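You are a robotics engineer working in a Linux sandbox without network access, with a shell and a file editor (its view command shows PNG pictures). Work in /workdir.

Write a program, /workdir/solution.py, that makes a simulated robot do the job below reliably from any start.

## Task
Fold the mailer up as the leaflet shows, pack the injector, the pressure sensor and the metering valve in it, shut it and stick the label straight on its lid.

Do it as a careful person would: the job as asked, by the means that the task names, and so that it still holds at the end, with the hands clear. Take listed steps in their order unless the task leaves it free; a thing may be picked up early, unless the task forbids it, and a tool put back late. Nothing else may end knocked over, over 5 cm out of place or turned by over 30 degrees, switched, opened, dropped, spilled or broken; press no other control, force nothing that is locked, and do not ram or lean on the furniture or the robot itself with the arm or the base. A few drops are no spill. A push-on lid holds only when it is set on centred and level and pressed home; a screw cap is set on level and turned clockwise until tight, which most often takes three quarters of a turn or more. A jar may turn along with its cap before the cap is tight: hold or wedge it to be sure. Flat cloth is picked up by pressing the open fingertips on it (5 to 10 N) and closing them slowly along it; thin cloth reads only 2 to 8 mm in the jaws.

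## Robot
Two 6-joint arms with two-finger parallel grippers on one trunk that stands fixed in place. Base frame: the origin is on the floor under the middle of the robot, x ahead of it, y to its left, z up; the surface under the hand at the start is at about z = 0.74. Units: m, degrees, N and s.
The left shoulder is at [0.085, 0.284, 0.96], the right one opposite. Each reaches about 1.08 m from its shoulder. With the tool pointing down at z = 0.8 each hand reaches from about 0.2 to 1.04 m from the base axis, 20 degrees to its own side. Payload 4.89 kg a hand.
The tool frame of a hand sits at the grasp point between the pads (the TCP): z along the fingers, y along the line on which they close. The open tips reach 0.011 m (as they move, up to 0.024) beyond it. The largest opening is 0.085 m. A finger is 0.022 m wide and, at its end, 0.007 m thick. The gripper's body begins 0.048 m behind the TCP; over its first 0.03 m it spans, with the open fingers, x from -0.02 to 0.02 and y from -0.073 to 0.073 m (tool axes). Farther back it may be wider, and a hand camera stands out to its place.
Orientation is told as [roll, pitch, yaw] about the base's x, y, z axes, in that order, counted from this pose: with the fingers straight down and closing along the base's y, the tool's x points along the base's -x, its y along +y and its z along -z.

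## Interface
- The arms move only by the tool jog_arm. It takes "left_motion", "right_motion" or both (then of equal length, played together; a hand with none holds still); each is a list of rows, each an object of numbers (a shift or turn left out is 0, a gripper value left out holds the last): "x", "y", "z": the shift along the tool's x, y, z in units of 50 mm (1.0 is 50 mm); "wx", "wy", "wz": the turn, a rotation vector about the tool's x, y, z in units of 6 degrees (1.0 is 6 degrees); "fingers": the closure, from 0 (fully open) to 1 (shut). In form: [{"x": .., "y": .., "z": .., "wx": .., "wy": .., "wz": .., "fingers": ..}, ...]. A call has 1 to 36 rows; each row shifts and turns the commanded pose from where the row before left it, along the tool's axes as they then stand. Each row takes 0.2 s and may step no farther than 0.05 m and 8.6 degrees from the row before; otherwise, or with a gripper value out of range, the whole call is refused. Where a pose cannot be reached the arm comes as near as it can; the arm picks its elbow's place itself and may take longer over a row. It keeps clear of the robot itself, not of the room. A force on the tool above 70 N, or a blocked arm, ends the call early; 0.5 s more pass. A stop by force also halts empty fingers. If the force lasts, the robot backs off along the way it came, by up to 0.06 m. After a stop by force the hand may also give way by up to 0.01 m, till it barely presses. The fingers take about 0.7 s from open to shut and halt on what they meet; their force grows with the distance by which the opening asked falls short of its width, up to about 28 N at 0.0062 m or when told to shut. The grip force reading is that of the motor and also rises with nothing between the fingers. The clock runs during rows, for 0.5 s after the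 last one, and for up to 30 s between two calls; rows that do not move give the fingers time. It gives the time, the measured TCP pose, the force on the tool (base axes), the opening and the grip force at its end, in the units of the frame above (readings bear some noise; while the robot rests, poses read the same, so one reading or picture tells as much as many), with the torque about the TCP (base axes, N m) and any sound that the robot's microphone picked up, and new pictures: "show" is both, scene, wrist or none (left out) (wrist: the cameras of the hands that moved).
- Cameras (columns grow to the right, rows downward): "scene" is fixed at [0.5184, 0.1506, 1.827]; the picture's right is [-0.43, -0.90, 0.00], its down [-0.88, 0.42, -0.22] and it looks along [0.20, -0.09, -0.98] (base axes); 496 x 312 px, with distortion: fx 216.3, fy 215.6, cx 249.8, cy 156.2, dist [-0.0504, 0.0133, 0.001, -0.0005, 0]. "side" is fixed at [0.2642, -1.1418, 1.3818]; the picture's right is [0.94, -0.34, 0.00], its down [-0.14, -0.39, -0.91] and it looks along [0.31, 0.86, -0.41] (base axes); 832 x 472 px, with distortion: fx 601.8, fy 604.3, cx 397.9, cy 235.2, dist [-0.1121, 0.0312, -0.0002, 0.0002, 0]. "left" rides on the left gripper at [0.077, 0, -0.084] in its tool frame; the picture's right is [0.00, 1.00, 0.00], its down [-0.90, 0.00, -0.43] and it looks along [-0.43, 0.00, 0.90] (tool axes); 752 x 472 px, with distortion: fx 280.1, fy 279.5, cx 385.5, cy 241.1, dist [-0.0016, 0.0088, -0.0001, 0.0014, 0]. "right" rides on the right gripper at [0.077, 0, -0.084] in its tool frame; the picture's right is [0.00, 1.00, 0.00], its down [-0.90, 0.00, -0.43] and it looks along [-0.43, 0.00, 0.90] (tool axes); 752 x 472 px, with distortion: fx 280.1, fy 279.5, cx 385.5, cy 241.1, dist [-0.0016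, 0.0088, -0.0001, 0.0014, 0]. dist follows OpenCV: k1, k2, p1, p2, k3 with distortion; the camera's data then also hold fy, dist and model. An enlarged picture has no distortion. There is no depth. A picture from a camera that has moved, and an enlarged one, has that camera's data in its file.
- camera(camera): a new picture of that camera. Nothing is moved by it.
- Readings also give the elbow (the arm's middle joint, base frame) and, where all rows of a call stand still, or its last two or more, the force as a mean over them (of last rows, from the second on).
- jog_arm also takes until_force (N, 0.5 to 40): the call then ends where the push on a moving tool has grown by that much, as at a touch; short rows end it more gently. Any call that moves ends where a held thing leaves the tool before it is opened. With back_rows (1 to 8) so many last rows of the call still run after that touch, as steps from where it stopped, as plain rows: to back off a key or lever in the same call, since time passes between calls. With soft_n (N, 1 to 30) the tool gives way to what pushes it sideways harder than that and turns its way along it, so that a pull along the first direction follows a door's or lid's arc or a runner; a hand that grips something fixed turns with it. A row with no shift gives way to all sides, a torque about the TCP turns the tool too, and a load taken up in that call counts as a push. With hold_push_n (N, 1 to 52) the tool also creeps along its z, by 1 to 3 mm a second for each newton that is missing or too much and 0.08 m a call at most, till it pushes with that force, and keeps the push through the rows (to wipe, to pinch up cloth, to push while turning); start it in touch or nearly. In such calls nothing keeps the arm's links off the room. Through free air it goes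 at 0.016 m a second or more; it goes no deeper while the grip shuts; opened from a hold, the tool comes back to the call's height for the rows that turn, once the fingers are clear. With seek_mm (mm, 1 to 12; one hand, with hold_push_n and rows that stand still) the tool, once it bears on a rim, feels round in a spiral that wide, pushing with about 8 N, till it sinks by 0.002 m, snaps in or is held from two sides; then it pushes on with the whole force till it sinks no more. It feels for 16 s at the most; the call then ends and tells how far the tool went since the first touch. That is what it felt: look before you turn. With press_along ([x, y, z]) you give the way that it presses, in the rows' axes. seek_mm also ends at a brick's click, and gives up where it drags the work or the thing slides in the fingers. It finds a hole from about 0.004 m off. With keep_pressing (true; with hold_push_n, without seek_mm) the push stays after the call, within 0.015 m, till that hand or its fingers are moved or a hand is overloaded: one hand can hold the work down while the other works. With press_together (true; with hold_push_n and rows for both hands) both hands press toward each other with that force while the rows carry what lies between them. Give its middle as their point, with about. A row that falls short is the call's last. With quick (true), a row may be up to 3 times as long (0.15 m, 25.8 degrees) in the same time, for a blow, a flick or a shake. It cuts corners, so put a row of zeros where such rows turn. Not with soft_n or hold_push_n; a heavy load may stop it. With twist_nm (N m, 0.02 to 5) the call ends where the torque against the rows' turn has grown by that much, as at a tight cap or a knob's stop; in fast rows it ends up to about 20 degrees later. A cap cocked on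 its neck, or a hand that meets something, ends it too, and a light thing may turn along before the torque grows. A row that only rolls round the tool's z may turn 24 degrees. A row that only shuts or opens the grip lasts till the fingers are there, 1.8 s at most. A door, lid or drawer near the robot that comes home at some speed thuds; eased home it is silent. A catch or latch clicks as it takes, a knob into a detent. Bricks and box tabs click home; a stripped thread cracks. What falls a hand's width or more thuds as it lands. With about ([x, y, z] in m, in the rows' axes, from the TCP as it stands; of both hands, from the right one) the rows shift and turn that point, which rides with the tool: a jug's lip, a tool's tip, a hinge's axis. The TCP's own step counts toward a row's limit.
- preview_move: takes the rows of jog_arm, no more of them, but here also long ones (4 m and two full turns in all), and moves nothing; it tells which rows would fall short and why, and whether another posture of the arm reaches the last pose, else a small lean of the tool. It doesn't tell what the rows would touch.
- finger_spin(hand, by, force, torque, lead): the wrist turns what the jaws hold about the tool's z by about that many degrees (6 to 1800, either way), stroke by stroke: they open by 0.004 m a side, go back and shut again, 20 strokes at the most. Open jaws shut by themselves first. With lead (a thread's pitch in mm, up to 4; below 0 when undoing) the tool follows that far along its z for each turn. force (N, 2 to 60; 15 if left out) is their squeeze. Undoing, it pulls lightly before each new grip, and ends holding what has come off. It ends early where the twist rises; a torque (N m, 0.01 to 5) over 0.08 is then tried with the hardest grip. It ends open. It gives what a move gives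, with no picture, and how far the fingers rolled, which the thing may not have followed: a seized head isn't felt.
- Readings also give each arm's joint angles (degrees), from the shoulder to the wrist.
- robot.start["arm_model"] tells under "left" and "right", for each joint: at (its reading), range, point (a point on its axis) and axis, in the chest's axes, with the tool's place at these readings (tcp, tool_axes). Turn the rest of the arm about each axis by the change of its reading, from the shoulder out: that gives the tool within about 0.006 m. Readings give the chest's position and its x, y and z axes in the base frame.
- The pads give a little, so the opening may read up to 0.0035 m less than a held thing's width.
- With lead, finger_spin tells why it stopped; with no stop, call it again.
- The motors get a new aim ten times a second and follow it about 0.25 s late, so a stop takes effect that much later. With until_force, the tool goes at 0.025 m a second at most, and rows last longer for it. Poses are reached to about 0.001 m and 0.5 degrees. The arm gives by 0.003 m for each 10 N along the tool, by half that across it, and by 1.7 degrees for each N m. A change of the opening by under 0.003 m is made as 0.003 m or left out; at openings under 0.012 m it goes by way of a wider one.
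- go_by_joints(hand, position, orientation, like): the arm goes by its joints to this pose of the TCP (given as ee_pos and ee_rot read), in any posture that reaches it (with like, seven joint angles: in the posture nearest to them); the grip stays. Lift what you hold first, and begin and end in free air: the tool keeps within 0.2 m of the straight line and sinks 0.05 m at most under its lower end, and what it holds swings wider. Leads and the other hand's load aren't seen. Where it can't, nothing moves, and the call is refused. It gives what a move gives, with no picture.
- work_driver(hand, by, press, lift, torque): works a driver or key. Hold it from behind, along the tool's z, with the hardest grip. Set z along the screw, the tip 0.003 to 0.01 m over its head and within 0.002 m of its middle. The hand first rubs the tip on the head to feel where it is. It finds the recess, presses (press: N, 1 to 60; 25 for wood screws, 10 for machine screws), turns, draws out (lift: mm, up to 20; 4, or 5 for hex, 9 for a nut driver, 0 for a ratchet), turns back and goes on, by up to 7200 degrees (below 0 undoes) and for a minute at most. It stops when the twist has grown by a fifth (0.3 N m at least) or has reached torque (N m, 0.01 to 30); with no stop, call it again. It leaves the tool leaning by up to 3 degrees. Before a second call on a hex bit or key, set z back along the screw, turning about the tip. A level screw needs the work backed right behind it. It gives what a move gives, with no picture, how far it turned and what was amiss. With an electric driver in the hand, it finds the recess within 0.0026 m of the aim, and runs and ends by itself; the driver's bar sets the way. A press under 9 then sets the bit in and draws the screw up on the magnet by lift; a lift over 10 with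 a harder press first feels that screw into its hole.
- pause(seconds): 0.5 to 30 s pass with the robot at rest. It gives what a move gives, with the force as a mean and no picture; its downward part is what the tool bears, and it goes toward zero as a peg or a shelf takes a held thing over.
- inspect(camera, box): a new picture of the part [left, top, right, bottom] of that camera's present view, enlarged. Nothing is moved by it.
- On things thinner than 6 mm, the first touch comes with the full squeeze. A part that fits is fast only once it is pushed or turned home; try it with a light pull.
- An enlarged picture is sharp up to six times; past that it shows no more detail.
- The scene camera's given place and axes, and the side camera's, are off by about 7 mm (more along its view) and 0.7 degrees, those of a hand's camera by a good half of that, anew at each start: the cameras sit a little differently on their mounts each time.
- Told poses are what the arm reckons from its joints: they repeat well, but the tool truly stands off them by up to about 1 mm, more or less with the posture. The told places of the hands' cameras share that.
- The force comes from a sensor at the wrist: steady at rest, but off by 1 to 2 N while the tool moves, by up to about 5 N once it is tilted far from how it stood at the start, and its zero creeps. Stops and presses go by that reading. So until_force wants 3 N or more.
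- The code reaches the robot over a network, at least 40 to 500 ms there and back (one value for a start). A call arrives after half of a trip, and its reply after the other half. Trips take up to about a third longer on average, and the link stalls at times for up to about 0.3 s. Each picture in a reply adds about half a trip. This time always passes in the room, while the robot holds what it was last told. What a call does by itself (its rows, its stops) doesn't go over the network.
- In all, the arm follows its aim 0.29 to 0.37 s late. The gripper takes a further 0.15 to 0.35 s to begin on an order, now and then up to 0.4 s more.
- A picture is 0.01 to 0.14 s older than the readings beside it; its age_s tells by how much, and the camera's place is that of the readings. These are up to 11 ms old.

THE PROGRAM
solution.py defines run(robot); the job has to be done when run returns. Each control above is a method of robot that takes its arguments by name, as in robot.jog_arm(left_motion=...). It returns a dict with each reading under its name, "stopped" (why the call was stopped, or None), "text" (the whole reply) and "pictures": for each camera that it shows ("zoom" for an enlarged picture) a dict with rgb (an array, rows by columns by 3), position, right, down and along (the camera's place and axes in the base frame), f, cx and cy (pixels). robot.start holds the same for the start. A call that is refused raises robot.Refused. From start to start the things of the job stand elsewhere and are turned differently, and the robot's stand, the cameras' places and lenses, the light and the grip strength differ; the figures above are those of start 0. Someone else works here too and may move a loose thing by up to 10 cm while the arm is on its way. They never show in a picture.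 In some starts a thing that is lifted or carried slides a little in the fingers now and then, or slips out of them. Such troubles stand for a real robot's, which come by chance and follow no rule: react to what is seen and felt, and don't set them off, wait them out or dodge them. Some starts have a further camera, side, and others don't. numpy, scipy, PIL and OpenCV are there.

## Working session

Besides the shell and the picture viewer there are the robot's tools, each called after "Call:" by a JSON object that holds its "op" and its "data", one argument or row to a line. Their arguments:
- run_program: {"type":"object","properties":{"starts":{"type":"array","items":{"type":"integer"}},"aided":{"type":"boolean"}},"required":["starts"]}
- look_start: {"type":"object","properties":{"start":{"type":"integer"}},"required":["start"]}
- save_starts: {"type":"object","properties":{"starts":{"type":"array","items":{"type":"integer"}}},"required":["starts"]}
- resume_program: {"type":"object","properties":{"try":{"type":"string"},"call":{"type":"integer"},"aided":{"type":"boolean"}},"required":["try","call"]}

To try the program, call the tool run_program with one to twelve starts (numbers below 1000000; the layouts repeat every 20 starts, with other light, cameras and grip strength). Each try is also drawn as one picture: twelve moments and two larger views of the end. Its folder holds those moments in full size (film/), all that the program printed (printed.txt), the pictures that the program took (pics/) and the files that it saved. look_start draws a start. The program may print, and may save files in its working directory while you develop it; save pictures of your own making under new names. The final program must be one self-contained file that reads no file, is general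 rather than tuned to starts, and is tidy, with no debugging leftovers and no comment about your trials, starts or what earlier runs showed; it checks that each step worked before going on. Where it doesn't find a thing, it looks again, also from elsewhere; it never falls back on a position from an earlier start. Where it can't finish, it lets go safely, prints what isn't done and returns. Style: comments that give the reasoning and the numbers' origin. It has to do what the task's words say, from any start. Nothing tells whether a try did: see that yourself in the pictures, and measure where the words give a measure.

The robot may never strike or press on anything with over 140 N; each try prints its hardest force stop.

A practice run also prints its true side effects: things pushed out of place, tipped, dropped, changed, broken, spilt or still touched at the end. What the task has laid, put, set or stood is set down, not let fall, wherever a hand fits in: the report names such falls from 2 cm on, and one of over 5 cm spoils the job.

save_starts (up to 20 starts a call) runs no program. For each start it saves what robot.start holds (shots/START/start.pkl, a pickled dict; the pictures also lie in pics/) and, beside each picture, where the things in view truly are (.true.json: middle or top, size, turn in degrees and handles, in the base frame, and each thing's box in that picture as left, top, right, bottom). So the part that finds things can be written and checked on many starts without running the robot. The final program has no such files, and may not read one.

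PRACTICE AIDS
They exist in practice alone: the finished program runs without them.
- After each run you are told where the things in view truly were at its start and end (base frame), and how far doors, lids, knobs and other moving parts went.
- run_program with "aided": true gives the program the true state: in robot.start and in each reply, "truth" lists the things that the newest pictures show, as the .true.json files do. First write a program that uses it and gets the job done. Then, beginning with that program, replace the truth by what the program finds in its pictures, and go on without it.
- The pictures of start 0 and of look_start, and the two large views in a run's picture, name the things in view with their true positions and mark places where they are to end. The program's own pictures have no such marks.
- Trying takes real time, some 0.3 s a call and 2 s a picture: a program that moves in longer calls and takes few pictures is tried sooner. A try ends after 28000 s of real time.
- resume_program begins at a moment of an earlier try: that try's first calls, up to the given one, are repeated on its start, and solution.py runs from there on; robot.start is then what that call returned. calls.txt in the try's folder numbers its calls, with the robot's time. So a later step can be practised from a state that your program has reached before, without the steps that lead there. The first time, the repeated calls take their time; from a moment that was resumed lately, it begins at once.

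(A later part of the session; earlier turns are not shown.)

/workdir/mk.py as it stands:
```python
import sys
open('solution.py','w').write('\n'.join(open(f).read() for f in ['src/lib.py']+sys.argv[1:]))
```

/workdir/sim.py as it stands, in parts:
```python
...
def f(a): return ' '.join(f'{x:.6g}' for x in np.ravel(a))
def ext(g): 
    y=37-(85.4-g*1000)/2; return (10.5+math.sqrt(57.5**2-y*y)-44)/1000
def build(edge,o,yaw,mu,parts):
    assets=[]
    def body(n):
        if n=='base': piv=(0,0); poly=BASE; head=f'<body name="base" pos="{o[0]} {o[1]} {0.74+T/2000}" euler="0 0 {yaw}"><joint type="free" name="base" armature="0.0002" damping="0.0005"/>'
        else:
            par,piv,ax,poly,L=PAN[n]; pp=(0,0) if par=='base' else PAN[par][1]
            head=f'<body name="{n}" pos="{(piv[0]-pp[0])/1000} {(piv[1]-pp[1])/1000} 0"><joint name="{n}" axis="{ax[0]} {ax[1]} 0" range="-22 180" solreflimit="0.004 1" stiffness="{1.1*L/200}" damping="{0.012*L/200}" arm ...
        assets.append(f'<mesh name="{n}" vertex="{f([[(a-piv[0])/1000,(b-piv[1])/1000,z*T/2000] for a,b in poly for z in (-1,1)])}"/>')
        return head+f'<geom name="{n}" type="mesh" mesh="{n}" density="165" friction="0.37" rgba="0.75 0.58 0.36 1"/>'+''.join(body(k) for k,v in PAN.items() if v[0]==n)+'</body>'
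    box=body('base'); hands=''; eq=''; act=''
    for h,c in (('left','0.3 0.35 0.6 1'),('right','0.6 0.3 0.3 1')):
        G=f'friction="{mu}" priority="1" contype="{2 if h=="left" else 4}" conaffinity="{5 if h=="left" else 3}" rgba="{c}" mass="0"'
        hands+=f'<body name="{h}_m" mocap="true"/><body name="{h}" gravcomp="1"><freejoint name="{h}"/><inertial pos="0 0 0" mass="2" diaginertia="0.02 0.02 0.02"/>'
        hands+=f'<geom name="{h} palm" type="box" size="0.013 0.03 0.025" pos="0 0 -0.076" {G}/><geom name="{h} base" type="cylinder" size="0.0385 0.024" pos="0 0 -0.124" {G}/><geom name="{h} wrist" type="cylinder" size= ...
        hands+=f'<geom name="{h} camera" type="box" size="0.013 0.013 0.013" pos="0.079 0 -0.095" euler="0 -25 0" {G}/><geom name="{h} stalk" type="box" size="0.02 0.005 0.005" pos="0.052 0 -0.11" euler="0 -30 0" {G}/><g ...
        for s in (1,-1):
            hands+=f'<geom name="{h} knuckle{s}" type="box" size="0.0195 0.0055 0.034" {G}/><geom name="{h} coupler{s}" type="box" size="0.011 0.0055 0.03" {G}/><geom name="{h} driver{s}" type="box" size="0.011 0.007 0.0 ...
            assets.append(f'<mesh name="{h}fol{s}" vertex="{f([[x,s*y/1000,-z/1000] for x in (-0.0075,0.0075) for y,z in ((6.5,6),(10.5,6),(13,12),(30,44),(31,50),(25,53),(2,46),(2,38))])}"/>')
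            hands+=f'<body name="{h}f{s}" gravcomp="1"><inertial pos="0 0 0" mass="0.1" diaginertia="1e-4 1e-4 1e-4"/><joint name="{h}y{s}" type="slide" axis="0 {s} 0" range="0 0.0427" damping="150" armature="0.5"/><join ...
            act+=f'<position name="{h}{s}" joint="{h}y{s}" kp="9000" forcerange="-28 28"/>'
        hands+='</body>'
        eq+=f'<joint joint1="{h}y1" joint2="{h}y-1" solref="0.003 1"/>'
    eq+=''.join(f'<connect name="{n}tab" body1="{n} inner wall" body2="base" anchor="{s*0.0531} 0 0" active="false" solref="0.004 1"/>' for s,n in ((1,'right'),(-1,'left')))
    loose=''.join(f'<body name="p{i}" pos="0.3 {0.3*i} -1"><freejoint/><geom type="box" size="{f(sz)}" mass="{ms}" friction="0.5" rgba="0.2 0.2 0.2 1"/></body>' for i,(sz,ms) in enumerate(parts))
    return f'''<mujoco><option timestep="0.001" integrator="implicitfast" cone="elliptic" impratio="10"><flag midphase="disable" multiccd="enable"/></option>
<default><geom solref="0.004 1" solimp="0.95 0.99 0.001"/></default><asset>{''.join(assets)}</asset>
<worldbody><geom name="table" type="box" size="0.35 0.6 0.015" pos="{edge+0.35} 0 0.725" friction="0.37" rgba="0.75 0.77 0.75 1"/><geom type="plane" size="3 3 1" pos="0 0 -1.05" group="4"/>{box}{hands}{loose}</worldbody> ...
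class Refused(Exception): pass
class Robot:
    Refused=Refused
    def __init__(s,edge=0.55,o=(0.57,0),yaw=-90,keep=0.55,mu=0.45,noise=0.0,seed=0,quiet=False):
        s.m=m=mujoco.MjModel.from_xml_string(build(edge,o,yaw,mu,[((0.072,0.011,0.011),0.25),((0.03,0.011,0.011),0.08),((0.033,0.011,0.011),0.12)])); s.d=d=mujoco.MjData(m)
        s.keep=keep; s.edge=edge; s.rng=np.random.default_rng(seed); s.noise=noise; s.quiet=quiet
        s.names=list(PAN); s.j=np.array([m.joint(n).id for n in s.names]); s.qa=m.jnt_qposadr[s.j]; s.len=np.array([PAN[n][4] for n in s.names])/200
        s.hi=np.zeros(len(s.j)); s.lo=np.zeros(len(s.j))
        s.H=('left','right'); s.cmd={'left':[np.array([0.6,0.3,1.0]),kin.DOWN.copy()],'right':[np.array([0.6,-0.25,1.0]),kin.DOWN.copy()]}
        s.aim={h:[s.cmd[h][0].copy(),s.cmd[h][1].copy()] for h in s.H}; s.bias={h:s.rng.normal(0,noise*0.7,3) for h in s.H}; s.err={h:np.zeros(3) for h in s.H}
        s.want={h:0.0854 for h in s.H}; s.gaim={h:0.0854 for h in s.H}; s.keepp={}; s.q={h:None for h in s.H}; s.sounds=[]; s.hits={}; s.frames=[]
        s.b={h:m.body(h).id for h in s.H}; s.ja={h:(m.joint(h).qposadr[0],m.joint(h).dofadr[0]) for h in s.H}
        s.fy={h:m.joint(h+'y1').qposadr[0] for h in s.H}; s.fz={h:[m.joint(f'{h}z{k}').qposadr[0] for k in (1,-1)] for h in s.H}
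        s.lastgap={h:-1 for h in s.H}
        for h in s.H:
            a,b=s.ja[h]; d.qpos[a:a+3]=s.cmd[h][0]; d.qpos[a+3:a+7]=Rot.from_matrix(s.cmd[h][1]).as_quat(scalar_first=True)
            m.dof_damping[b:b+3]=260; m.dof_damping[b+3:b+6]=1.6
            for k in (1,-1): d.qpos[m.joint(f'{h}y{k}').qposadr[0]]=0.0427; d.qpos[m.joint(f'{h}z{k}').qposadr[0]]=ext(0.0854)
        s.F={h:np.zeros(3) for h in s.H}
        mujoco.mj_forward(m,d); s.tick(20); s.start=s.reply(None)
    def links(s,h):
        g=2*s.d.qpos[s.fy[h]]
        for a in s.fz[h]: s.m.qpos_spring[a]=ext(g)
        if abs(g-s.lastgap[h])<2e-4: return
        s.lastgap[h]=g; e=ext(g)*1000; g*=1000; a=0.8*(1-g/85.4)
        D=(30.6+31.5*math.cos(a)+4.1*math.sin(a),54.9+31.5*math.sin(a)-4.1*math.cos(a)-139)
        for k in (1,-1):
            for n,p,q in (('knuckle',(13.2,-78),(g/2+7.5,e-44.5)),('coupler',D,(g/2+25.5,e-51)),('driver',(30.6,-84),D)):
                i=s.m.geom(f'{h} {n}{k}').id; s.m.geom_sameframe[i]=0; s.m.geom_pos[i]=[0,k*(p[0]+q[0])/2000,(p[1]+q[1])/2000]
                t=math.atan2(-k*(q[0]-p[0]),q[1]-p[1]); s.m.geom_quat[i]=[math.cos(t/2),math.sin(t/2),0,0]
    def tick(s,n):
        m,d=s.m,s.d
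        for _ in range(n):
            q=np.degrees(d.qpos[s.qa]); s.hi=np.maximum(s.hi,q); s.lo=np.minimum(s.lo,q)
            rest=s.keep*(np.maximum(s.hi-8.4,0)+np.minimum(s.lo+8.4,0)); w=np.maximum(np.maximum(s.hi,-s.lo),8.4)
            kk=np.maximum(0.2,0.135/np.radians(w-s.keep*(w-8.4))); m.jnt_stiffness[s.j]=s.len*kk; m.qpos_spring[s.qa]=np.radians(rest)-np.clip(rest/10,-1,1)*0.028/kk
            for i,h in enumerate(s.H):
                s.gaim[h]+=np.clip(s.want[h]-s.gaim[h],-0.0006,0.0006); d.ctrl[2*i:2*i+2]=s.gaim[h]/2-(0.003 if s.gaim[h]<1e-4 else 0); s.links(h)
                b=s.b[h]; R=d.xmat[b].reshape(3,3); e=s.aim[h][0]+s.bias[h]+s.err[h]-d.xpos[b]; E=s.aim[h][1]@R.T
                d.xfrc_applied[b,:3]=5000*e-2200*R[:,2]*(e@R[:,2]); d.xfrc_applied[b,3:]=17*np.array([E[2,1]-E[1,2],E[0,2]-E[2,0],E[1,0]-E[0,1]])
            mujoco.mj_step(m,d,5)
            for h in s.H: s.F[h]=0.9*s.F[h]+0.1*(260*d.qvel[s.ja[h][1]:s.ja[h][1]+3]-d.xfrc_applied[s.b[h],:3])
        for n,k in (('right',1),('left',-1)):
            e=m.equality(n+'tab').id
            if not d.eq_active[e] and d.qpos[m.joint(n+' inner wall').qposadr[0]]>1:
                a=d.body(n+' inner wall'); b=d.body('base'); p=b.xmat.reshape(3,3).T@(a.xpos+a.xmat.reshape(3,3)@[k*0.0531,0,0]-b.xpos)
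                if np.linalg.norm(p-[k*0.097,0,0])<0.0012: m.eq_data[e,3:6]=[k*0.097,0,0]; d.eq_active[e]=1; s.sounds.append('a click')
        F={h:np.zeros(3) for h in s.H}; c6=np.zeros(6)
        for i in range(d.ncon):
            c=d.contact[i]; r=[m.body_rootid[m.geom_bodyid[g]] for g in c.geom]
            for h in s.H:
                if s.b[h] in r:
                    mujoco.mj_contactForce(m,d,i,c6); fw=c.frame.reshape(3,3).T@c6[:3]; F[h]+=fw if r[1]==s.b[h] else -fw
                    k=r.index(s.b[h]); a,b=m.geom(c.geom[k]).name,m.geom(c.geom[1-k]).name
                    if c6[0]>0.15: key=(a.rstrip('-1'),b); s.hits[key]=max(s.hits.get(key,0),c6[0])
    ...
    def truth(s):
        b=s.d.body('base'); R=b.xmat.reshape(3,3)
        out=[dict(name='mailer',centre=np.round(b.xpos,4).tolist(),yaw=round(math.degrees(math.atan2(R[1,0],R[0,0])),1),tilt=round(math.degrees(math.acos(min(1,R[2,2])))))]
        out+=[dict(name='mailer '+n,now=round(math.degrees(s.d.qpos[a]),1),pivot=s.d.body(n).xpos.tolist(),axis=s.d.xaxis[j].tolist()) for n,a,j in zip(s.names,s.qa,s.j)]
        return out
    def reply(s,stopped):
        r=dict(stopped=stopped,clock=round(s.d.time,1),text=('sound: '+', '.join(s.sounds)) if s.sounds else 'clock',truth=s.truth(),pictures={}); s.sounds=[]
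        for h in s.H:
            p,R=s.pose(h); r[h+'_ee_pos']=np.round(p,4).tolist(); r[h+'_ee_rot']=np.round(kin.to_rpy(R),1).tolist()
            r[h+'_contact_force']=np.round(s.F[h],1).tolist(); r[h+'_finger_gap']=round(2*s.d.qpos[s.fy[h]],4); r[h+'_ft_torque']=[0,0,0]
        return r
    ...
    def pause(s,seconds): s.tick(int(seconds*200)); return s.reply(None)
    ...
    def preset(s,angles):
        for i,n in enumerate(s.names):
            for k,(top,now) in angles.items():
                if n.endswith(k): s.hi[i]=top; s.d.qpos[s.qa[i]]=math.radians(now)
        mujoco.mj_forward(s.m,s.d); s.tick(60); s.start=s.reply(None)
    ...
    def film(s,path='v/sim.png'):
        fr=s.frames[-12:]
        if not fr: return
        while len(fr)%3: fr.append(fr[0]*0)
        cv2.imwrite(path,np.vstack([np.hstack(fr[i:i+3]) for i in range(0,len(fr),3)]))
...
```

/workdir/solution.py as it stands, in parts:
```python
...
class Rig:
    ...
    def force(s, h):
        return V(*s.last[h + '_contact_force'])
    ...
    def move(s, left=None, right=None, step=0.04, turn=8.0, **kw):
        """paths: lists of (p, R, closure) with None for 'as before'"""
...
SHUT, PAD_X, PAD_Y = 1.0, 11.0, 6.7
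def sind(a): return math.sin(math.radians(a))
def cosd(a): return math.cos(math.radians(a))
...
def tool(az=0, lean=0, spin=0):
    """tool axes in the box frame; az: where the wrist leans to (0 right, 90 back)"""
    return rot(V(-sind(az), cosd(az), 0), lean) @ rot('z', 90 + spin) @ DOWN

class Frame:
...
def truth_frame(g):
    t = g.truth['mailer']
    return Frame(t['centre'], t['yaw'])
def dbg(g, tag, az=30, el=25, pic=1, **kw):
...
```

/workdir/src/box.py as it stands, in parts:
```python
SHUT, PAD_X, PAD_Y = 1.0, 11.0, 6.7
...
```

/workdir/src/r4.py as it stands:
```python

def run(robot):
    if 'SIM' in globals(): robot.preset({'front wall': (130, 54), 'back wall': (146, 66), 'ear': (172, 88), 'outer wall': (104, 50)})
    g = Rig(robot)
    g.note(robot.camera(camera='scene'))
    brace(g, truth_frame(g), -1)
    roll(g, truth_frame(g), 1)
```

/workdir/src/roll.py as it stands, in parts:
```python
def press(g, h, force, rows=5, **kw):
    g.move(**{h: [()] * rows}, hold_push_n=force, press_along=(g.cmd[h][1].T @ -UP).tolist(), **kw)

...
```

Call:
{"op": "resume_program", "data": {
  "try": "022_start14",
  "call": 89,
  "aided": true
}}

```text
start 14: the program ran to its end; ended at 196 s after 13 calls; force stops 0; side effects: wp box left back ear is still touched; wp box right roll is still touched; wp box left front ear is still touched; picture: runs/024_start14/film.png
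truly, at the start (base frame, m): mailer middle [0.715, -0.007, 0.741], turned -85.0 degrees; injector middle [0.649, 0.325, 0.75], turned -84.0 degrees; mailer inside top [0.719, -0.007, 0.743], turned -85.0 degrees; pressure sensor middle [0.802, 0.307, 0.752], turned -74.0 degrees; metering valve middle [0.89, 0.216, 0.751], turned -115.0 degrees; label middle [0.722, -0.403, 0.816], turned -114.0 degrees; mailer right front ear middle [0.651, -0.134, 0.741], turned to -0.0 degrees (shut 90.0, open 0.0); mailer right inner wall middle [0.73, -0.195, 0.741], turned to 0.0 degrees (shut 90.0, open 0.0); mailer right wall top middle [0.728, -0.167, 0.741], turned to 0.0 degrees (shut 90.0, open 0.0); mailer right outer wall middle [0.725, -0.137, 0.741], turned to -0.0 degrees (shut 90.0, open 0.0); mailer front wall middle [0.64, -0.013, 0.741], turned to 0.0 degrees (shut 90.0, open 0.0); mailer right back ear middle [0.798, -0.122, 0.741], turned to 0.0 degrees (shut 90.0, open 0.0); label feeder middle [0.77, -0.424, 0.777], turned -114.0 degrees; mailer left inner wall middle [0.7, 0.181, 0.741], turned to 0.0 degrees (shut 90.0, open 0.0); mailer left wall top middle [0.702, 0.152, 0.741], turned to -0.0 degrees (shut 90.0, open 0.0); mailer left outer wall middle [0.704, 0.122, 0.741], turned to -0.0 degrees (shut 90.0, open 0.0)
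truly, at the end (base frame, m): mailer middle [0.67, -0.03, 0.741], turned -91.0 degrees; injector middle [0.649, 0.325, 0.75], turned -84.0 degrees; mailer inside top [0.674, -0.03, 0.743], turned -91.0 degrees; pressure sensor middle [0.802, 0.307, 0.752], turned -74.0 degrees; metering valve middle [0.89, 0.216, 0.751], turned -115.0 degrees; label middle [0.722, -0.403, 0.816], turned -114.0 degrees; mailer right wall top middle [0.669, -0.132, 0.795], turned to 79.1 degrees (shut 90.0, open 0.0); mailer left back ear middle [0.7, 0.07, 0.767], turned to 87.8 degrees (shut 90.0, open 0.0); mailer left front ear middle [0.644, 0.07, 0.766], turned to 90.7 degrees (shut 90.0, open 0.0); mailer left outer wall middle [0.672, 0.091, 0.761], turned to 47.8 degrees (shut 90.0, open 0.0); mailer left wall top middle [0.672, 0.111, 0.783], turned to 1.2 degrees (shut 90.0, open 0.0); mailer right inner wall middle [0.669, -0.114, 0.775], turned to 67.9 degrees (shut 90.0, open 0.0); mailer right outer wall middle [0.669, -0.135, 0.768], turned to 87.7 degrees (shut 90.0, open 0.0); mailer right front ear middle [0.642, -0.13, 0.766], turned to 89.3 degrees (shut 90.0, open 0.0); mailer left inner wall middle [0.672, 0.13, 0.806], turned to 1.2 degrees (shut 90.0, open 0.0); mailer right lid wing middle [0.721, -0.142, 0.842], turned to 0.0 degrees (shut 90.0, open 0.0)
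truly, parts that move: mailer right front ear turns from 90 (shut) to 0 (open) degrees: -0 at the start, -0 to 89.5 on the way, 89.3 at the end; mailer right inner wall turns from 90 (shut) to 0 (open) degrees: 0 at the start, 0 to 111.6 on the way, 67.9 at the end; mailer right wall top turns from 90 (shut) to 0 (open) degrees: 0 at the start, 0 to 79.1 on the way, 79.1 at the end; mailer right outer wall turns from 90 (shut) to 0 (open) degrees: -0 at the start, -0 to 90.1 on the way, 87.7 at the end; mailer front wall turns from 90 (shut) to 0 (open) degrees: 0 at the start, 0 to 0 on the way, 0 at the end; mailer right back ear turns from 90 (shut) to 0 (open) degrees: 0 at the start, 0 to 0 on the way, 0 at the end; mailer left inner wall turns from 90 (shut) to 0 (open) degrees: 0 at the start, 0 to 1.3 on the way, 1.2 at the end; mailer left wall top turns from 90 (shut) to 0 (open) degrees: -0 at the start, -0 to 1.2 on the way, 1.2 at the end
[over] t=186 rwt=62 lbe=88 lfe=91 low=48 riw=98 row=89 (0.670 -0.030 -91.0 t0) L F[-3, 1, 31] e0 g18 R F[-1, 1, 0] e1 g0
[z 57] t=188 rwt=60 lbe=88 lfe=91 low=48 riw=94 row=89 rfe=89 (0.670 -0.030 -91.0 t0) L F[-3, 0, 31] e0 g18 R F[-1, 0, 4] e2 g0
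[z 53] t=189 rwt=64 lbe=88 lfe=91 low=48 riw=87 row=88 rfe=89 (0.670 -0.030 -91.0 t0) L F[-3, 0, 30] e0 g18 R F[-1, -1, 11] e5 g0
[z 49] t=190 rwt=74 lbe=88 lfe=91 low=48 riw=74 row=88 rfe=89 (0.670 -0.030 -91.0 t0) L F[-2, 0, 30] e0 g18 R F[-3, -1, 18] e8 g0
[z 45] t=191 rwt=78 lbe=88 lfe=91 low=48 riw=70 row=88 rfe=89 (0.670 -0.030 -91.0 t0) L F[-2, 0, 30] e0 g18 R F[-4, -2, 26] e12 g0
[pressed] t=191 rwt=78 lbe=88 lfe=91 low=48 riw=70 row=88 rfe=89 (0.670 -0.030 -91.0 t0) L F[-2, 0, 30] e0 g18 R F[-4, -2, 26] e12 g0
[brace up 0] t=192 rwt=79 lbe=88 lfe=91 low=48 riw=69 row=88 rfe=89 (0.670 -0.030 -91.0 t0) L F[-2, 0, 30] e0 g18 R F[-4, -2, 26] e12 g0
[brace up 2] t=193 rwt=79 lbe=88 lfe=91 low=48 riw=69 row=88 rfe=89 (0.670 -0.030 -91.0 t0) L F[-1, 0, 26] e2 g18 R F[-5, -2, 26] e12 g0
[brace up 4] t=194 rwt=79 lbe=88 lfe=91 low=48 riw=68 row=88 rfe=89 (0.670 -0.030 -91.0 t0) L F[0, 0, 22] e4 g18 R F[-5, -2, 26] e12 g0
[brace up 6] t=195 rwt=79 lbe=88 lfe=91 low=48 riw=68 row=88 rfe=89 (0.670 -0.030 -91.0 t0) L F[0, -1, 18] e6 g18 R F[-5, -2, 27] e12 g0
[end] t=195 rwt=79 lbe=88 lfe=91 low=48 riw=68 row=88 rfe=89 (0.670 -0.030 -91.0 t0) L F[0, -1, 18] e6 g18 R F[-5, -2, 27] e12 g0
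```

```bash
cd /workdir
cp sim.py sim_old.py; sed -n 200,260p sim.py; python3 - <<'E'
s=open('sim.py').read()
i=s.index("        for s in (1,-1):\n            hands+=f'<geom name=\"{h} knuckle"); j=s.index("    eq+=''.join(f'<connect name=\"{n}tab")
new='''        for s in (1,-1):
            def prism(n,pts,w):
                assets.append(f'<mesh name="{h}{n}{s}" vertex="{f([[x/1000,y/1000,z/1000] for x in (-w,w) for y,z in pts])}"/>'); return f'<geom name="{h} {n}{s}" type="mesh" mesh="{h}{n}{s}" {G}/>'
            def bar(a,b,r): return [(c[0]+r*math.cos(t),c[1]+r*math.sin(t)) for c in (a,b) for t in np.arange(8)*math.pi/4+0.2]
            I='<inertial pos="0 0 0" mass="0.015" diaginertia="3e-6 3e-6 3e-6"/>'; L='solimplimit="0.95 0.99 0.001" solreflimit="0.005 1" axis="1 0 0"'
            hands+=f'<body pos="0 0 -0.139" euler="0 0 {0 if s>0 else 180}">'
            hands+=f'<body gravcomp="1" name="{h}dr{s}" pos="0 0.0306 0.0549">{I}<joint name="{h}d{s}" range="0 45.84" armature="0.005" damping="0.1" {L}/>'+prism('driver',bar((0,0),(31.5,-4.1),6.5),11)
            hands+=f'<body gravcomp="1" name="{h}co{s}" pos="0 0.0315 -0.0041">{I}<joint name="{h}c{s}" range="-90 0" armature="0.001" {L}/>'+prism('coupler',bar((0,0),(6.1,47.6),5.5),11)+'</body></body>'
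            hands+=f'<body gravcomp="1" pos="0 0.0132 0.0609">{I}<joint range="-17 45.84" armature="0.001" stiffness="0.05" springref="150" damping="0.00125" {L}/>'+prism('knuckle',bar((0,0),(37,44),5.5),19.5)
            hands+=f'<body gravcomp="1" name="{h}fo{s}" pos="0 0.055 0.0375">{I}<joint range="-50 50" armature="0.001" pos="0 -0.018 0.0065" {L}/>'+prism('follower',[(-19,45),(-15,45),(-12.5,39),(4.5,7),(5.5,1),(-0.5,-2),(-23.5,5),(-23.5,13)],7.5)
            hands+=f'<geom name="{h} pad{s}" type="box" size="0.011 0.0034 0.01875" pos="0 -0.0221 0.03227" {G.replace(str(mu),"0.7",1)}/><site name="{h}tip{s}" pos="0 -0.0255 0.032"/></body></body></body>'
            eq+=f'<connect anchor="0 0 0" body1="{h}fo{s}" body2="{h}co{s}" solimp="0.95 0.99 0.001" solref="0.005 1"/>'
            act+=f'<position name="{h}{s}" joint="{h}d{s}" kp="50" kv="1" forcerange="-2.5 2.5"/>'
        hands+='</body>'
        eq+=f'<joint joint1="{h}d1" joint2="{h}d-1" solimp="0.95 0.99 0.001" solref="0.005 1"/>'
'''
s=s[:i]+new+s[j:]
s=s.replace('''contype="{2 if h=="left" else 4}" conaffinity="{5 if h=="left" else 3}"''','''contype="{2 if h=="left" else 4}" conaffinity="{5 if h=="left" else 3}"''')
s=s.replace('''{G.replace(str(mu),"0.7",1)}/>''','''{G.replace(str(mu),"0.7",1).replace('contype="2" conaffinity="5"','contype="10" conaffinity="13"').replace('contype="4" conaffinity="3"','contype="20" conaffinity="19"')}/>''')
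i=s.index("        s.fy={h:"); j=s.index("        s.lastgap=")
s=s[:i]+s[j:]
s=s.replace("            for k in (1,-1): d.qpos[m.joint(f'{h}y{k}').qposadr[0]]=0.0427; d.qpos[m.joint(f'{h}z{k}').qposadr[0]]=ext(0.0854)\n","")
i=s.index("    def links(s,h):"); j=s.index("    def tick(")
s=s[:i]+"    def opening(s,h): return float((s.d.site(h+'tip1').xpos-s.d.site(h+'tip-1').xpos)@s.d.xmat[s.b[h]].reshape(3,3)[:,1])\n"+s[j:]
s=s.replace("d.ctrl[2*i:2*i+2]=s.gaim[h]/2-(0.003 if s.gaim[h]<1e-4 else 0); s.links(h)","d.ctrl[2*i:2*i+2]=0.86 if s.gaim[h]<1e-4 else np.interp(-s.gaim[h],*DRIVE)")
s=s.replace("round(2*s.d.qpos[s.fy[h]],4)","round(s.opening(h),4)")
s=s.replace("class Refused","""def _drive():
    from scipy.optimize import brentq
    R=lambda a,p:np.array([p[0]*math.cos(a)-p[1]*math.sin(a),p[0]*math.sin(a)+p[1]*math.cos(a)]); out=[]
    for a in np.linspace(0,0.8,30):
        C=np.array([30.6,54.9])+R(a,(37.6,43.5)); P=lambda b:np.array([13.2,60.9])+R(b,(37,44))
        b=brentq(lambda b:np.linalg.norm(P(b)-C)-math.hypot(18,6.5),a-0.15,a+0.15); out.append((-2*(P(b)[0]-7.5)/1000,a))
    return np.array(out).T
DRIVE=_drive()
class Refused""",1)
open('sim.py','w').write(s)
E
python3 mk.py src/box.py src/walls.py src/roll.py src/r4.py; time python3 sim.py - "edge=0.603,o=(0.67,-0.03),yaw=-90"
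```

```text
    def restore(s,name):
        q=s.quiet; s.__dict__.update(pickle.load(open(f'/tmp/st_{name}.pkl','rb'))); s.quiet=q; s.start=s.reply(None)
if __name__=='__main__':
    ns={'SIM':1}; exec(open('solution.py').read(),ns); r=Robot(**eval('dict('+(sys.argv[2] if len(sys.argv)>2 else '')+')')); t=time.time()
    if len(sys.argv)>1 and sys.argv[1]!='-': r.restore(sys.argv[1])
    try: ns['run'](r)
    finally: r.film(); print(f'sim {r.d.time:.0f} s in {time.time()-t:.0f} s')
[on ears] t=6 fw=65 bw=66 lid=-2 rfe=87 rbe=87 row=49 lfe=87 lbe=87 low=49 (0.670 -0.030 -90.0 t0) L F[0, 0, 24] e19 g82 R F[0, 0, 0] e0 g85
       Lpad>lfe 12.7, Lpad>lbe 11.4, Lfollower>llw 1.4
[a 62] t=7 fw=71 bw=68 lid=-6 rfe=87 rbe=87 row=49 lfe=86 lbe=87 low=49 (0.670 -0.030 -89.9 t0) L F[1, 0, 16] e22 g75 R F[0, 0, 0] e0 g85
       Lpad>lfe 10.9, Lcoupler>lid 1.9, Lcoupler>llw 1.4, Lfollower>llw 1.8, Lpad>lbe 8.3
[a 68] t=8 fw=73 bw=69 lid=-5 rfe=87 rbe=87 row=48 lfe=85 lbe=87 low=49 (0.671 -0.030 -89.7 t0) L F[0, 0, 10] e24 g68 R F[0, 0, 0] e0 g85
       Lpad>lfe 4.5, Lpad>lbe 6.9, Lcoupler>lid 1.7, Lcoupler>llw 1.2, Lfollower>llw 0.9
[a 74] t=8 fw=75 bw=69 rfe=87 rbe=87 row=48 lfe=85 lbe=86 low=49 (0.671 -0.030 -89.7 t0) L F[-1, 0, 9] e24 g62 R F[0, 0, 0] e0 g85
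       Lfollower>lfe 8.3, Lpad>lbe 2.0, Lcoupler>lid 0.8, Lcoupler>llw 0.6
[a 80] t=9 fw=78 bw=70 rfe=87 rbe=87 row=48 lfe=85 lbe=84 low=49 (0.671 -0.030 -89.7 t0) L F[1, 0, 18] e21 g55 R F[0, 0, 0] e0 g85
       Lfollower>lfe 17.0, Lpad>lbe 3.3
[a 86] t=10 fw=83 bw=69 rfe=87 rbe=87 row=48 lfe=84 lbe=81 low=48 (0.670 -0.030 -89.7 t0) L F[4, 0, 27] e18 g48 R F[0, 0, 0] e0 g85
       Lfollower>lfe 26.6, Lfollower>lbe 5.2
[a 91] t=10 fw=85 bw=69 rfe=87 rbe=87 row=47 lfe=84 lbe=81 low=48 (0.669 -0.031 -90.4 t0) L F[0, 0, 36] e15 g43 R F[0, 0, 0] e0 g85
       Lfollower>lfe 27.9, Lfollower>fw 11.0, Lfollower>lbe 6.9
[a 96] t=11 fw=85 bw=69 rfe=87 rbe=87 row=47 lfe=84 lbe=80 low=48 (0.669 -0.031 -90.3 t0) L F[-4, 0, 44] e12 g38 R F[0, 0, 0] e0 g85
       Lfollower>fw 36.0, Lfollower>lfe 3.6, Lfollower>lbe 9.6
[braced] t=13 fw=84 bw=69 rfe=87 rbe=87 row=47 lfe=84 lbe=79 low=48 (0.670 -0.031 -90.7 t0) L F[-4, 0, 30] e11 g36 R F[0, 0, 0] e0 g85
       Lfollower>fw 31.4, Lfollower>lbe 7.8, Lfollower>lfe 2.3
[up] t=16 fw=82 bw=71 rfe=90 rbe=92 row=91 rwt=34 riw=12 lfe=83 lbe=75 low=48 (0.668 -0.033 -92.5 t0) L F[-2, 0, 30] e10 g35 R F[0, -1, 2] e1 g0
       Lfollower>fw 13.4, Lfollower>lfe 10.7, Lfollower>lbe 7.7, Rpad>rp 22.6, Rfollower>riw 0.5, Rpad>riw 2.4
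[opened] t=18 fw=82 bw=72 rfe=91 rbe=93 row=91 rwt=34 riw=12 lfe=84 lbe=73 low=48 (0.668 -0.033 -92.5 t0) L F[0, 0, 29] e10 g33 R F[0, -2, 2] e1 g34
       Lfollower>fw 8.8, Lfollower>lfe 14.4, Rpad>riw 3.3, Rpad>rp 22.2, Lfollower>lbe 7.6
[bent] t=18 fw=82 bw=68 rfe=90 rbe=93 row=89 rwt=74 riw=20 lfe=83 lbe=74 low=47 (0.670 -0.032 -91.4 t0) L F[0, 2, 30] e11 g28 R F[1, 0, 3] e1 g34
       Lfollower>fw 8.8, Lfollower>lfe 14.6, Rpad>riw 5.1
[down] t=19 fw=82 bw=64 rfe=90 rbe=91 row=89 rwt=75 riw=35 lfe=83 lbe=74 low=47 (0.672 -0.031 -90.3 t0) L F[0, 1, 30] e11 g28 R F[1, 0, 2] e1 g40
       Lfollower>fw 12.9, Lfollower>lfe 16.2, Rpad>riw 4.3, Rpad>row 3.0
[gap 28] t=20 fw=82 bw=62 rfe=90 rbe=90 row=88 rwt=71 riw=37 lfe=84 lbe=74 low=47 (0.673 -0.030 -89.6 t0) L F[0, 1, 30] e11 g28 R F[1, 0, 2] e1 g38
       Lfollower>fw 8.9, Lfollower>lfe 15.0, Rpad>row 10.0, Rpad>riw 4.2
[gap 20] t=21 fw=82 bw=63 rfe=89 rbe=89 row=88 rwt=81 riw=52 lfe=83 lbe=74 low=47 (0.675 -0.030 -88.8 t0) L F[0, 2, 30] e11 g28 R F[1, 0, 3] e1 g32
       Lfollower>fw 9.2, Lfollower>lfe 15.0, Rpad>row 6.4, Rpad>riw 6.9
[gap 13] t=22 fw=82 bw=63 rfe=89 rbe=88 row=88 rwt=82 riw=75 lfe=83 lbe=74 low=47 (0.675 -0.030 -88.6 t0) L F[1, 0, 30] e11 g28 R F[1, 3, 4] e2 g27
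       Lfollower>fw 10.3, Lfollower>lfe 12.9, Rpad>row 10.0, Rpad>riw 14.6
[pinch] t=23 fw=82 bw=63 rfe=89 rbe=89 row=89 rwt=72 riw=109 lfe=83 lbe=75 low=47 (0.675 -0.030 -89.0 t0) L F[1, 0, 30] e11 g28 R F[-1, -1, 6] e2 g23
       Lfollower>fw 10.3, Lfollower>lfe 16.3, Rpad>row 29.5, Rpad>riw 60.4
[let go] t=25 fw=82 bw=63 rfe=88 rbe=88 row=52 rwt=41 riw=55 lfe=82 lbe=75 low=47 (0.675 -0.030 -88.7 t0) L F[0, 0, 30] e11 g28 R F[0, 0, 0] e0 g19
       Lfollower>fw 12.1, Lfollower>lfe 18.8, Rpad>row 17.1, Rpad>riw 29.5, Rpad>rwt 1.2
sim 25 s in 6 s
real	0m7.432s
user	0m6.035s
sys	0m0.355s
```

```bash
cd /workdir; nproc; cat > sweep.py <<'E'
"""python3 sweep.py trial.py : trial.py defines CASES (list of dicts), N and trial(ns, sim, rng, **case) -> str"""
import sys, io, contextlib, numpy as np, multiprocessing as mp, sim
T={}; exec(open(sys.argv[1]).read(),T)
def one(a):
    i,k=a; ns={'SIM':1}; exec(open('solution.py').read(),ns)
    with contextlib.redirect_stdout(io.StringIO()):
        try: return T['trial'](ns,sim,np.random.default_rng(k),**T['CASES'][i])
        except Exception as e: return 'ERR '+repr(e)[:60]
if __name__=='__main__':
    with mp.Pool() as p:
        R=p.map(one,[(i,k) for i in range(len(T['CASES'])) for k in range(T['N'])],1)
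    for i,c in enumerate(T['CASES']): print(c,'|',' | '.join(R[i*T['N']:(i+1)*T['N']]))
E
cat > /tmp/t1.py <<'E'
import numpy as np
N=8
CASES=[dict(g0=g0,pre=pre,lean=lean,shift=sh) for g0 in (82,76) for pre in (3,5) for lean,sh in ((10,4),(10,7),(14,8))]
def trial(ns,sim,rng,g0,pre,lean,shift):
    globals().update(ns)
    r=sim.Robot(edge=0.55,o=(0.67,-0.03),quiet=True,noise=0.0005,seed=int(rng.integers(99)),mu=rng.uniform(0.45,0.7))
    fw,bw=rng.uniform(52,68,2)
    r.preset({'front wall':(fw/0.55+20,fw),'back wall':(bw/0.55+20,bw),'ear':(172,rng.uniform(87,92)),'outer wall':(104,50)})
    g=Rig(r); b=truth_frame(g); b=Frame(b.o[:2]+rng.normal(0,0.001,2),b.yaw+rng.normal(0,0.5),0.74+rng.normal(0,0.0007))
    rho=31+(82-g0)*0.5*0.97; hh=42.8-(rho-31)*0.63
    def at(a,down):
        k=min(1,max(0,(a-66)/22))
        v,z=49.2+hh*cosd(a)-rho*sind(a),1.45+hh*sind(a)+rho*cosd(a)
        return b.at((-100.2,shift*k,z-down),tool(-90,lean*k,-90),2*(v-PAD_Y))
    g.move(left=[at(56,-60),at(56,-6)]); g.move(left=[at(56,pre)],step=0.004); f0=g.force('left')[2]
    for a in (62,68,74,80,86,90): g.move(left=[at(a,pre),()])
    r.pause(4); A={t['name'][7:]:t.get('now') for t in r.truth()}
    return f"{A['front wall']:.0f}/{A['back wall']:.0f} {f0:.0f}>{r.F['left'][2]:.0f}"
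E
time python3 sweep.py /tmp/t1.py
```

```text
2
{'g0': 82, 'pre': 3, 'lean': 10, 'shift': 4} | 57/80 6>5 | 58/80 6>2 | 70/74 5>6 | 76/80 7>9 | 77/79 6>10 | 64/76 6>4 | 73/72 5>9 | 74/74 6>9
{'g0': 82, 'pre': 3, 'lean': 10, 'shift': 7} | 56/77 6>4 | 58/82 6>3 | 69/76 5>5 | 69/84 7>4 | 78/79 6>7 | 64/78 6>6 | 62/76 5>4 | 70/76 6>7
{'g0': 82, 'pre': 3, 'lean': 14, 'shift': 8} | 56/78 6>6 | 58/79 6>3 | 69/73 5>6 | 71/78 7>9 | 74/76 6>11 | 64/74 6>5 | 62/73 5>5 | 71/72 6>8
{'g0': 82, 'pre': 5, 'lean': 10, 'shift': 4} | 57/77 6>3 | 59/87 6>5 | 74/78 6>11 | 79/83 6>8 | 82/77 5>7 | 65/82 6>7 | 74/78 7>10 | 78/79 6>10
{'g0': 82, 'pre': 5, 'lean': 10, 'shift': 7} | 56/74 6>3 | 58/86 6>4 | 69/78 6>4 | 71/83 6>4 | 82/74 5>5 | 64/81 6>4 | 62/82 7>4 | 72/80 6>6
{'g0': 82, 'pre': 5, 'lean': 14, 'shift': 8} | 57/76 6>3 | 58/87 6>5 | 69/76 6>4 | 78/82 6>5 | 84/75 5>6 | 64/80 6>4 | 62/79 7>5 | 71/77 6>11
{'g0': 76, 'pre': 3, 'lean': 10, 'shift': 4} | 56/82 6>5 | 58/82 6>2 | 69/79 4>5 | 69/84 7>8 | 78/81 6>10 | 64/80 5>4 | 62/69 5>2 | 76/77 6>9
{'g0': 76, 'pre': 3, 'lean': 10, 'shift': 7} | 56/78 6>3 | 58/85 6>3 | 69/79 4>4 | 69/85 7>4 | 72/79 6>3 | 64/82 5>5 | 62/80 5>4 | 70/80 6>6
{'g0': 76, 'pre': 3, 'lean': 14, 'shift': 8} | 56/79 6>4 | 58/83 6>3 | 69/78 4>5 | 69/84 7>8 | 74/80 6>6 | 64/80 5>4 | 62/77 5>4 | 70/77 6>7
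{'g0': 76, 'pre': 5, 'lean': 10, 'shift': 4} | 56/55 5>-0 | 58/89 6>3 | 70/82 6>9 | 83/83 6>7 | 84/74 5>5 | 77/83 6>10 | 73/81 7>6 | 78/82 6>10
{'g0': 76, 'pre': 5, 'lean': 10, 'shift': 7} | 56/55 5>-0 | 58/89 6>4 | 69/77 6>3 | 69/81 6>3 | 72/75 5>2 | 64/80 6>3 | 62/85 7>5 | 80/81 6>7
{'g0': 76, 'pre': 5, 'lean': 14, 'shift': 8} | 56/75 5>3 | 58/90 6>4 | 69/78 6>3 | 69/84 6>3 | 75/77 5>4 | 64/81 6>4 | 62/83 7>7 | 70/82 6>6
real	0m56.001s
user	1m49.518s
sys	0m0.221s
```

```bash
cd /workdir; cat > /tmp/t1.py <<'E'
import numpy as np
N=6
CASES=[dict(pre=pre,end=end,lean=10,shift=sh) for pre,end in ((10,10),(15,15),(15,6),(20,10)) for sh in (2,6)]
def trial(ns,sim,rng,pre,end,lean,shift,film=False):
    globals().update(ns)
    r=sim.Robot(edge=0.55,o=(0.67,-0.03),quiet=not film,noise=0.0005,seed=int(rng.integers(99)),mu=rng.uniform(0.45,0.7))
    fw,bw=rng.uniform(52,68,2)
    r.preset({'front wall':(fw/0.55+20,fw),'back wall':(bw/0.55+20,bw),'ear':(172,rng.uniform(87,92)),'outer wall':(104,50)})
    g=Rig(r); b=truth_frame(g); b=Frame(b.o[:2]+rng.normal(0,0.001,2),b.yaw+rng.normal(0,0.5),0.74+rng.normal(0,0.0007))
    rho=31; hh=42.8
    def at(a,down):
        k=min(1,max(0,(a-69)/22))
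        v,z=49.2+hh*cosd(a)-rho*sind(a),1.45+hh*sind(a)+rho*cosd(a)
        return b.at((-100.2,shift*k,z-down),tool(-90,lean*k,-90),2*(v-PAD_Y))
    g.move(left=[at(56,-60),at(56,-6)]); g.move(left=[at(56,pre)],step=0.004); f0=g.force('left')[2]
    for a in (62,68,74,80,86,91,96):
        dbg(g,f'a{a}',-90,5,at=(-100,0,55),span=0.22)
        g.move(left=[at(a,pre+(end-pre)*(a-56)/40),()])
    r.pause(3); dbg(g,'end',-90,5,at=(-100,0,55),span=0.22); A={t['name'][7:]:t.get('now') for t in r.truth()}
    if film: r.film()
    return f"{A['front wall']:.0f}/{A['back wall']:.0f} {f0:.0f}>{r.F['left'][2]:.0f}"
E
time python3 sweep.py /tmp/t1.py; python3 - <<'E'
import sim,numpy as np
T={}; exec(open('/tmp/t1.py').read(),T); ns={'SIM':1}; exec(open('solution.py').read(),ns)
print(T['trial'](ns,sim,np.random.default_rng(1),15,15,10,4,True))
E
```

```text
{'pre': 10, 'end': 10, 'lean': 10, 'shift': 2} | 65/52 4>2 | 70/85 5>5 | 87/55 5>7 | 82/74 4>7 | 88/53 4>6 | 78/60 5>4
{'pre': 10, 'end': 10, 'lean': 10, 'shift': 6} | 67/52 4>3 | 71/83 5>5 | 70/74 5>2 | 86/74 4>4 | 87/54 4>7 | 65/75 5>2
{'pre': 15, 'end': 15, 'lean': 10, 'shift': 2} | 61/47 4>9 | 65/79 5>7 | 76/52 4>5 | 76/72 4>8 | 80/50 4>7 | 72/54 4>7
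{'pre': 15, 'end': 15, 'lean': 10, 'shift': 6} | 59/48 4>8 | 67/78 5>7 | 92/62 4>7 | 92/66 4>7 | 81/59 4>9 | 90/59 4>8
{'pre': 15, 'end': 6, 'lean': 10, 'shift': 2} | 66/52 4>3 | 71/81 5>6 | 70/56 4>-0 | 81/62 4>6 | 83/54 4>5 | 65/58 4>-0
{'pre': 15, 'end': 6, 'lean': 10, 'shift': 6} | 56/54 4>-0 | 58/86 5>4 | 70/74 4>2 | 69/78 4>2 | 72/66 4>3 | 64/70 4>3
{'pre': 20, 'end': 10, 'lean': 10, 'shift': 2} | 64/52 4>3 | 68/69 4>2 | 83/54 4>6 | 80/63 4>7 | 89/54 3>7 | 76/56 4>4
{'pre': 20, 'end': 10, 'lean': 10, 'shift': 6} | 64/52 4>3 | 70/81 4>5 | 70/66 4>2 | 86/69 4>6 | 84/65 3>4 | 77/59 4>9
[a62] t=5 fw=60 bw=70 rfe=88 rbe=88 row=49 lfe=87 lbe=87 low=49 (0.670 -0.030 -90.0 t0) L F[0, 0, 5] e1 g83 R F[0, 0, 0] e0 g85
       Lpad>lfe 3.3, Lpad>lbe 4.2, Lfollower>llw 0.9
[a68] t=6 fw=64 bw=71 rfe=88 rbe=88 row=49 lfe=87 lbe=86 low=49 (0.670 -0.030 -90.0 t0) L F[0, 0, 4] e1 g74 R F[0, 0, 0] e0 g85
       Lpad>lfe 2.1, Lfollower>llw 1.9, Lpad>lbe 4.2
[a74] t=7 fw=68 bw=73 rfe=88 rbe=88 row=49 lfe=86 lbe=86 low=49 (0.670 -0.030 -90.0 t0) L F[0, 0, 4] e1 g65 R F[0, 0, 0] e0 g85
       Lpad>lfe 2.3, Lpad>lbe 2.3
[a80] t=8 fw=70 bw=76 rfe=88 rbe=88 row=49 lfe=86 lbe=86 low=49 (0.670 -0.030 -90.0 t0) L F[0, 0, 4] e1 g56 R F[0, 0, 0] e0 g85
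       Lpad>lbe 2.5, Lpad>lfe 2.1
[a86] t=9 fw=71 bw=78 rfe=88 rbe=88 row=49 lfe=86 lbe=85 low=49 (0.671 -0.030 -90.0 t0) L F[0, 0, 4] e1 g48 R F[0, 0, 0] e0 g85
       Lpad>lbe 2.5, Lpad>lfe 1.9
[a91] t=10 fw=70 bw=80 rfe=88 rbe=88 row=48 lfe=86 lbe=85 low=48 (0.671 -0.030 -90.0 t0) L F[0, 0, 4] e1 g41 R F[0, 0, 0] e0 g85
       Lpad>lbe 3.0, Lfollower>lfe 2.5
[a96] t=11 fw=69 bw=81 rfe=87 rbe=87 row=48 lfe=85 lbe=85 low=48 (0.671 -0.030 -90.0 t0) L F[-1, 0, 6] e2 g35 R F[0, 0, 0] e0 g85
       Lpad>lbe 3.3, Lfollower>lfe 3.7
[end] t=12 fw=69 bw=78 rfe=87 rbe=87 row=48 lfe=84 lbe=84 low=48 (0.671 -0.030 -90.1 t0) L F[-2, 0, 7] e3 g34 R F[0, 0, 0] e0 g85
       Lfollower>lfe 6.5, Lpad>lbe 0.8, Lfollower>lbe 7.1
66/78 5>7
real	0m34.919s
user	1m8.195s
sys	0m0.169s
```

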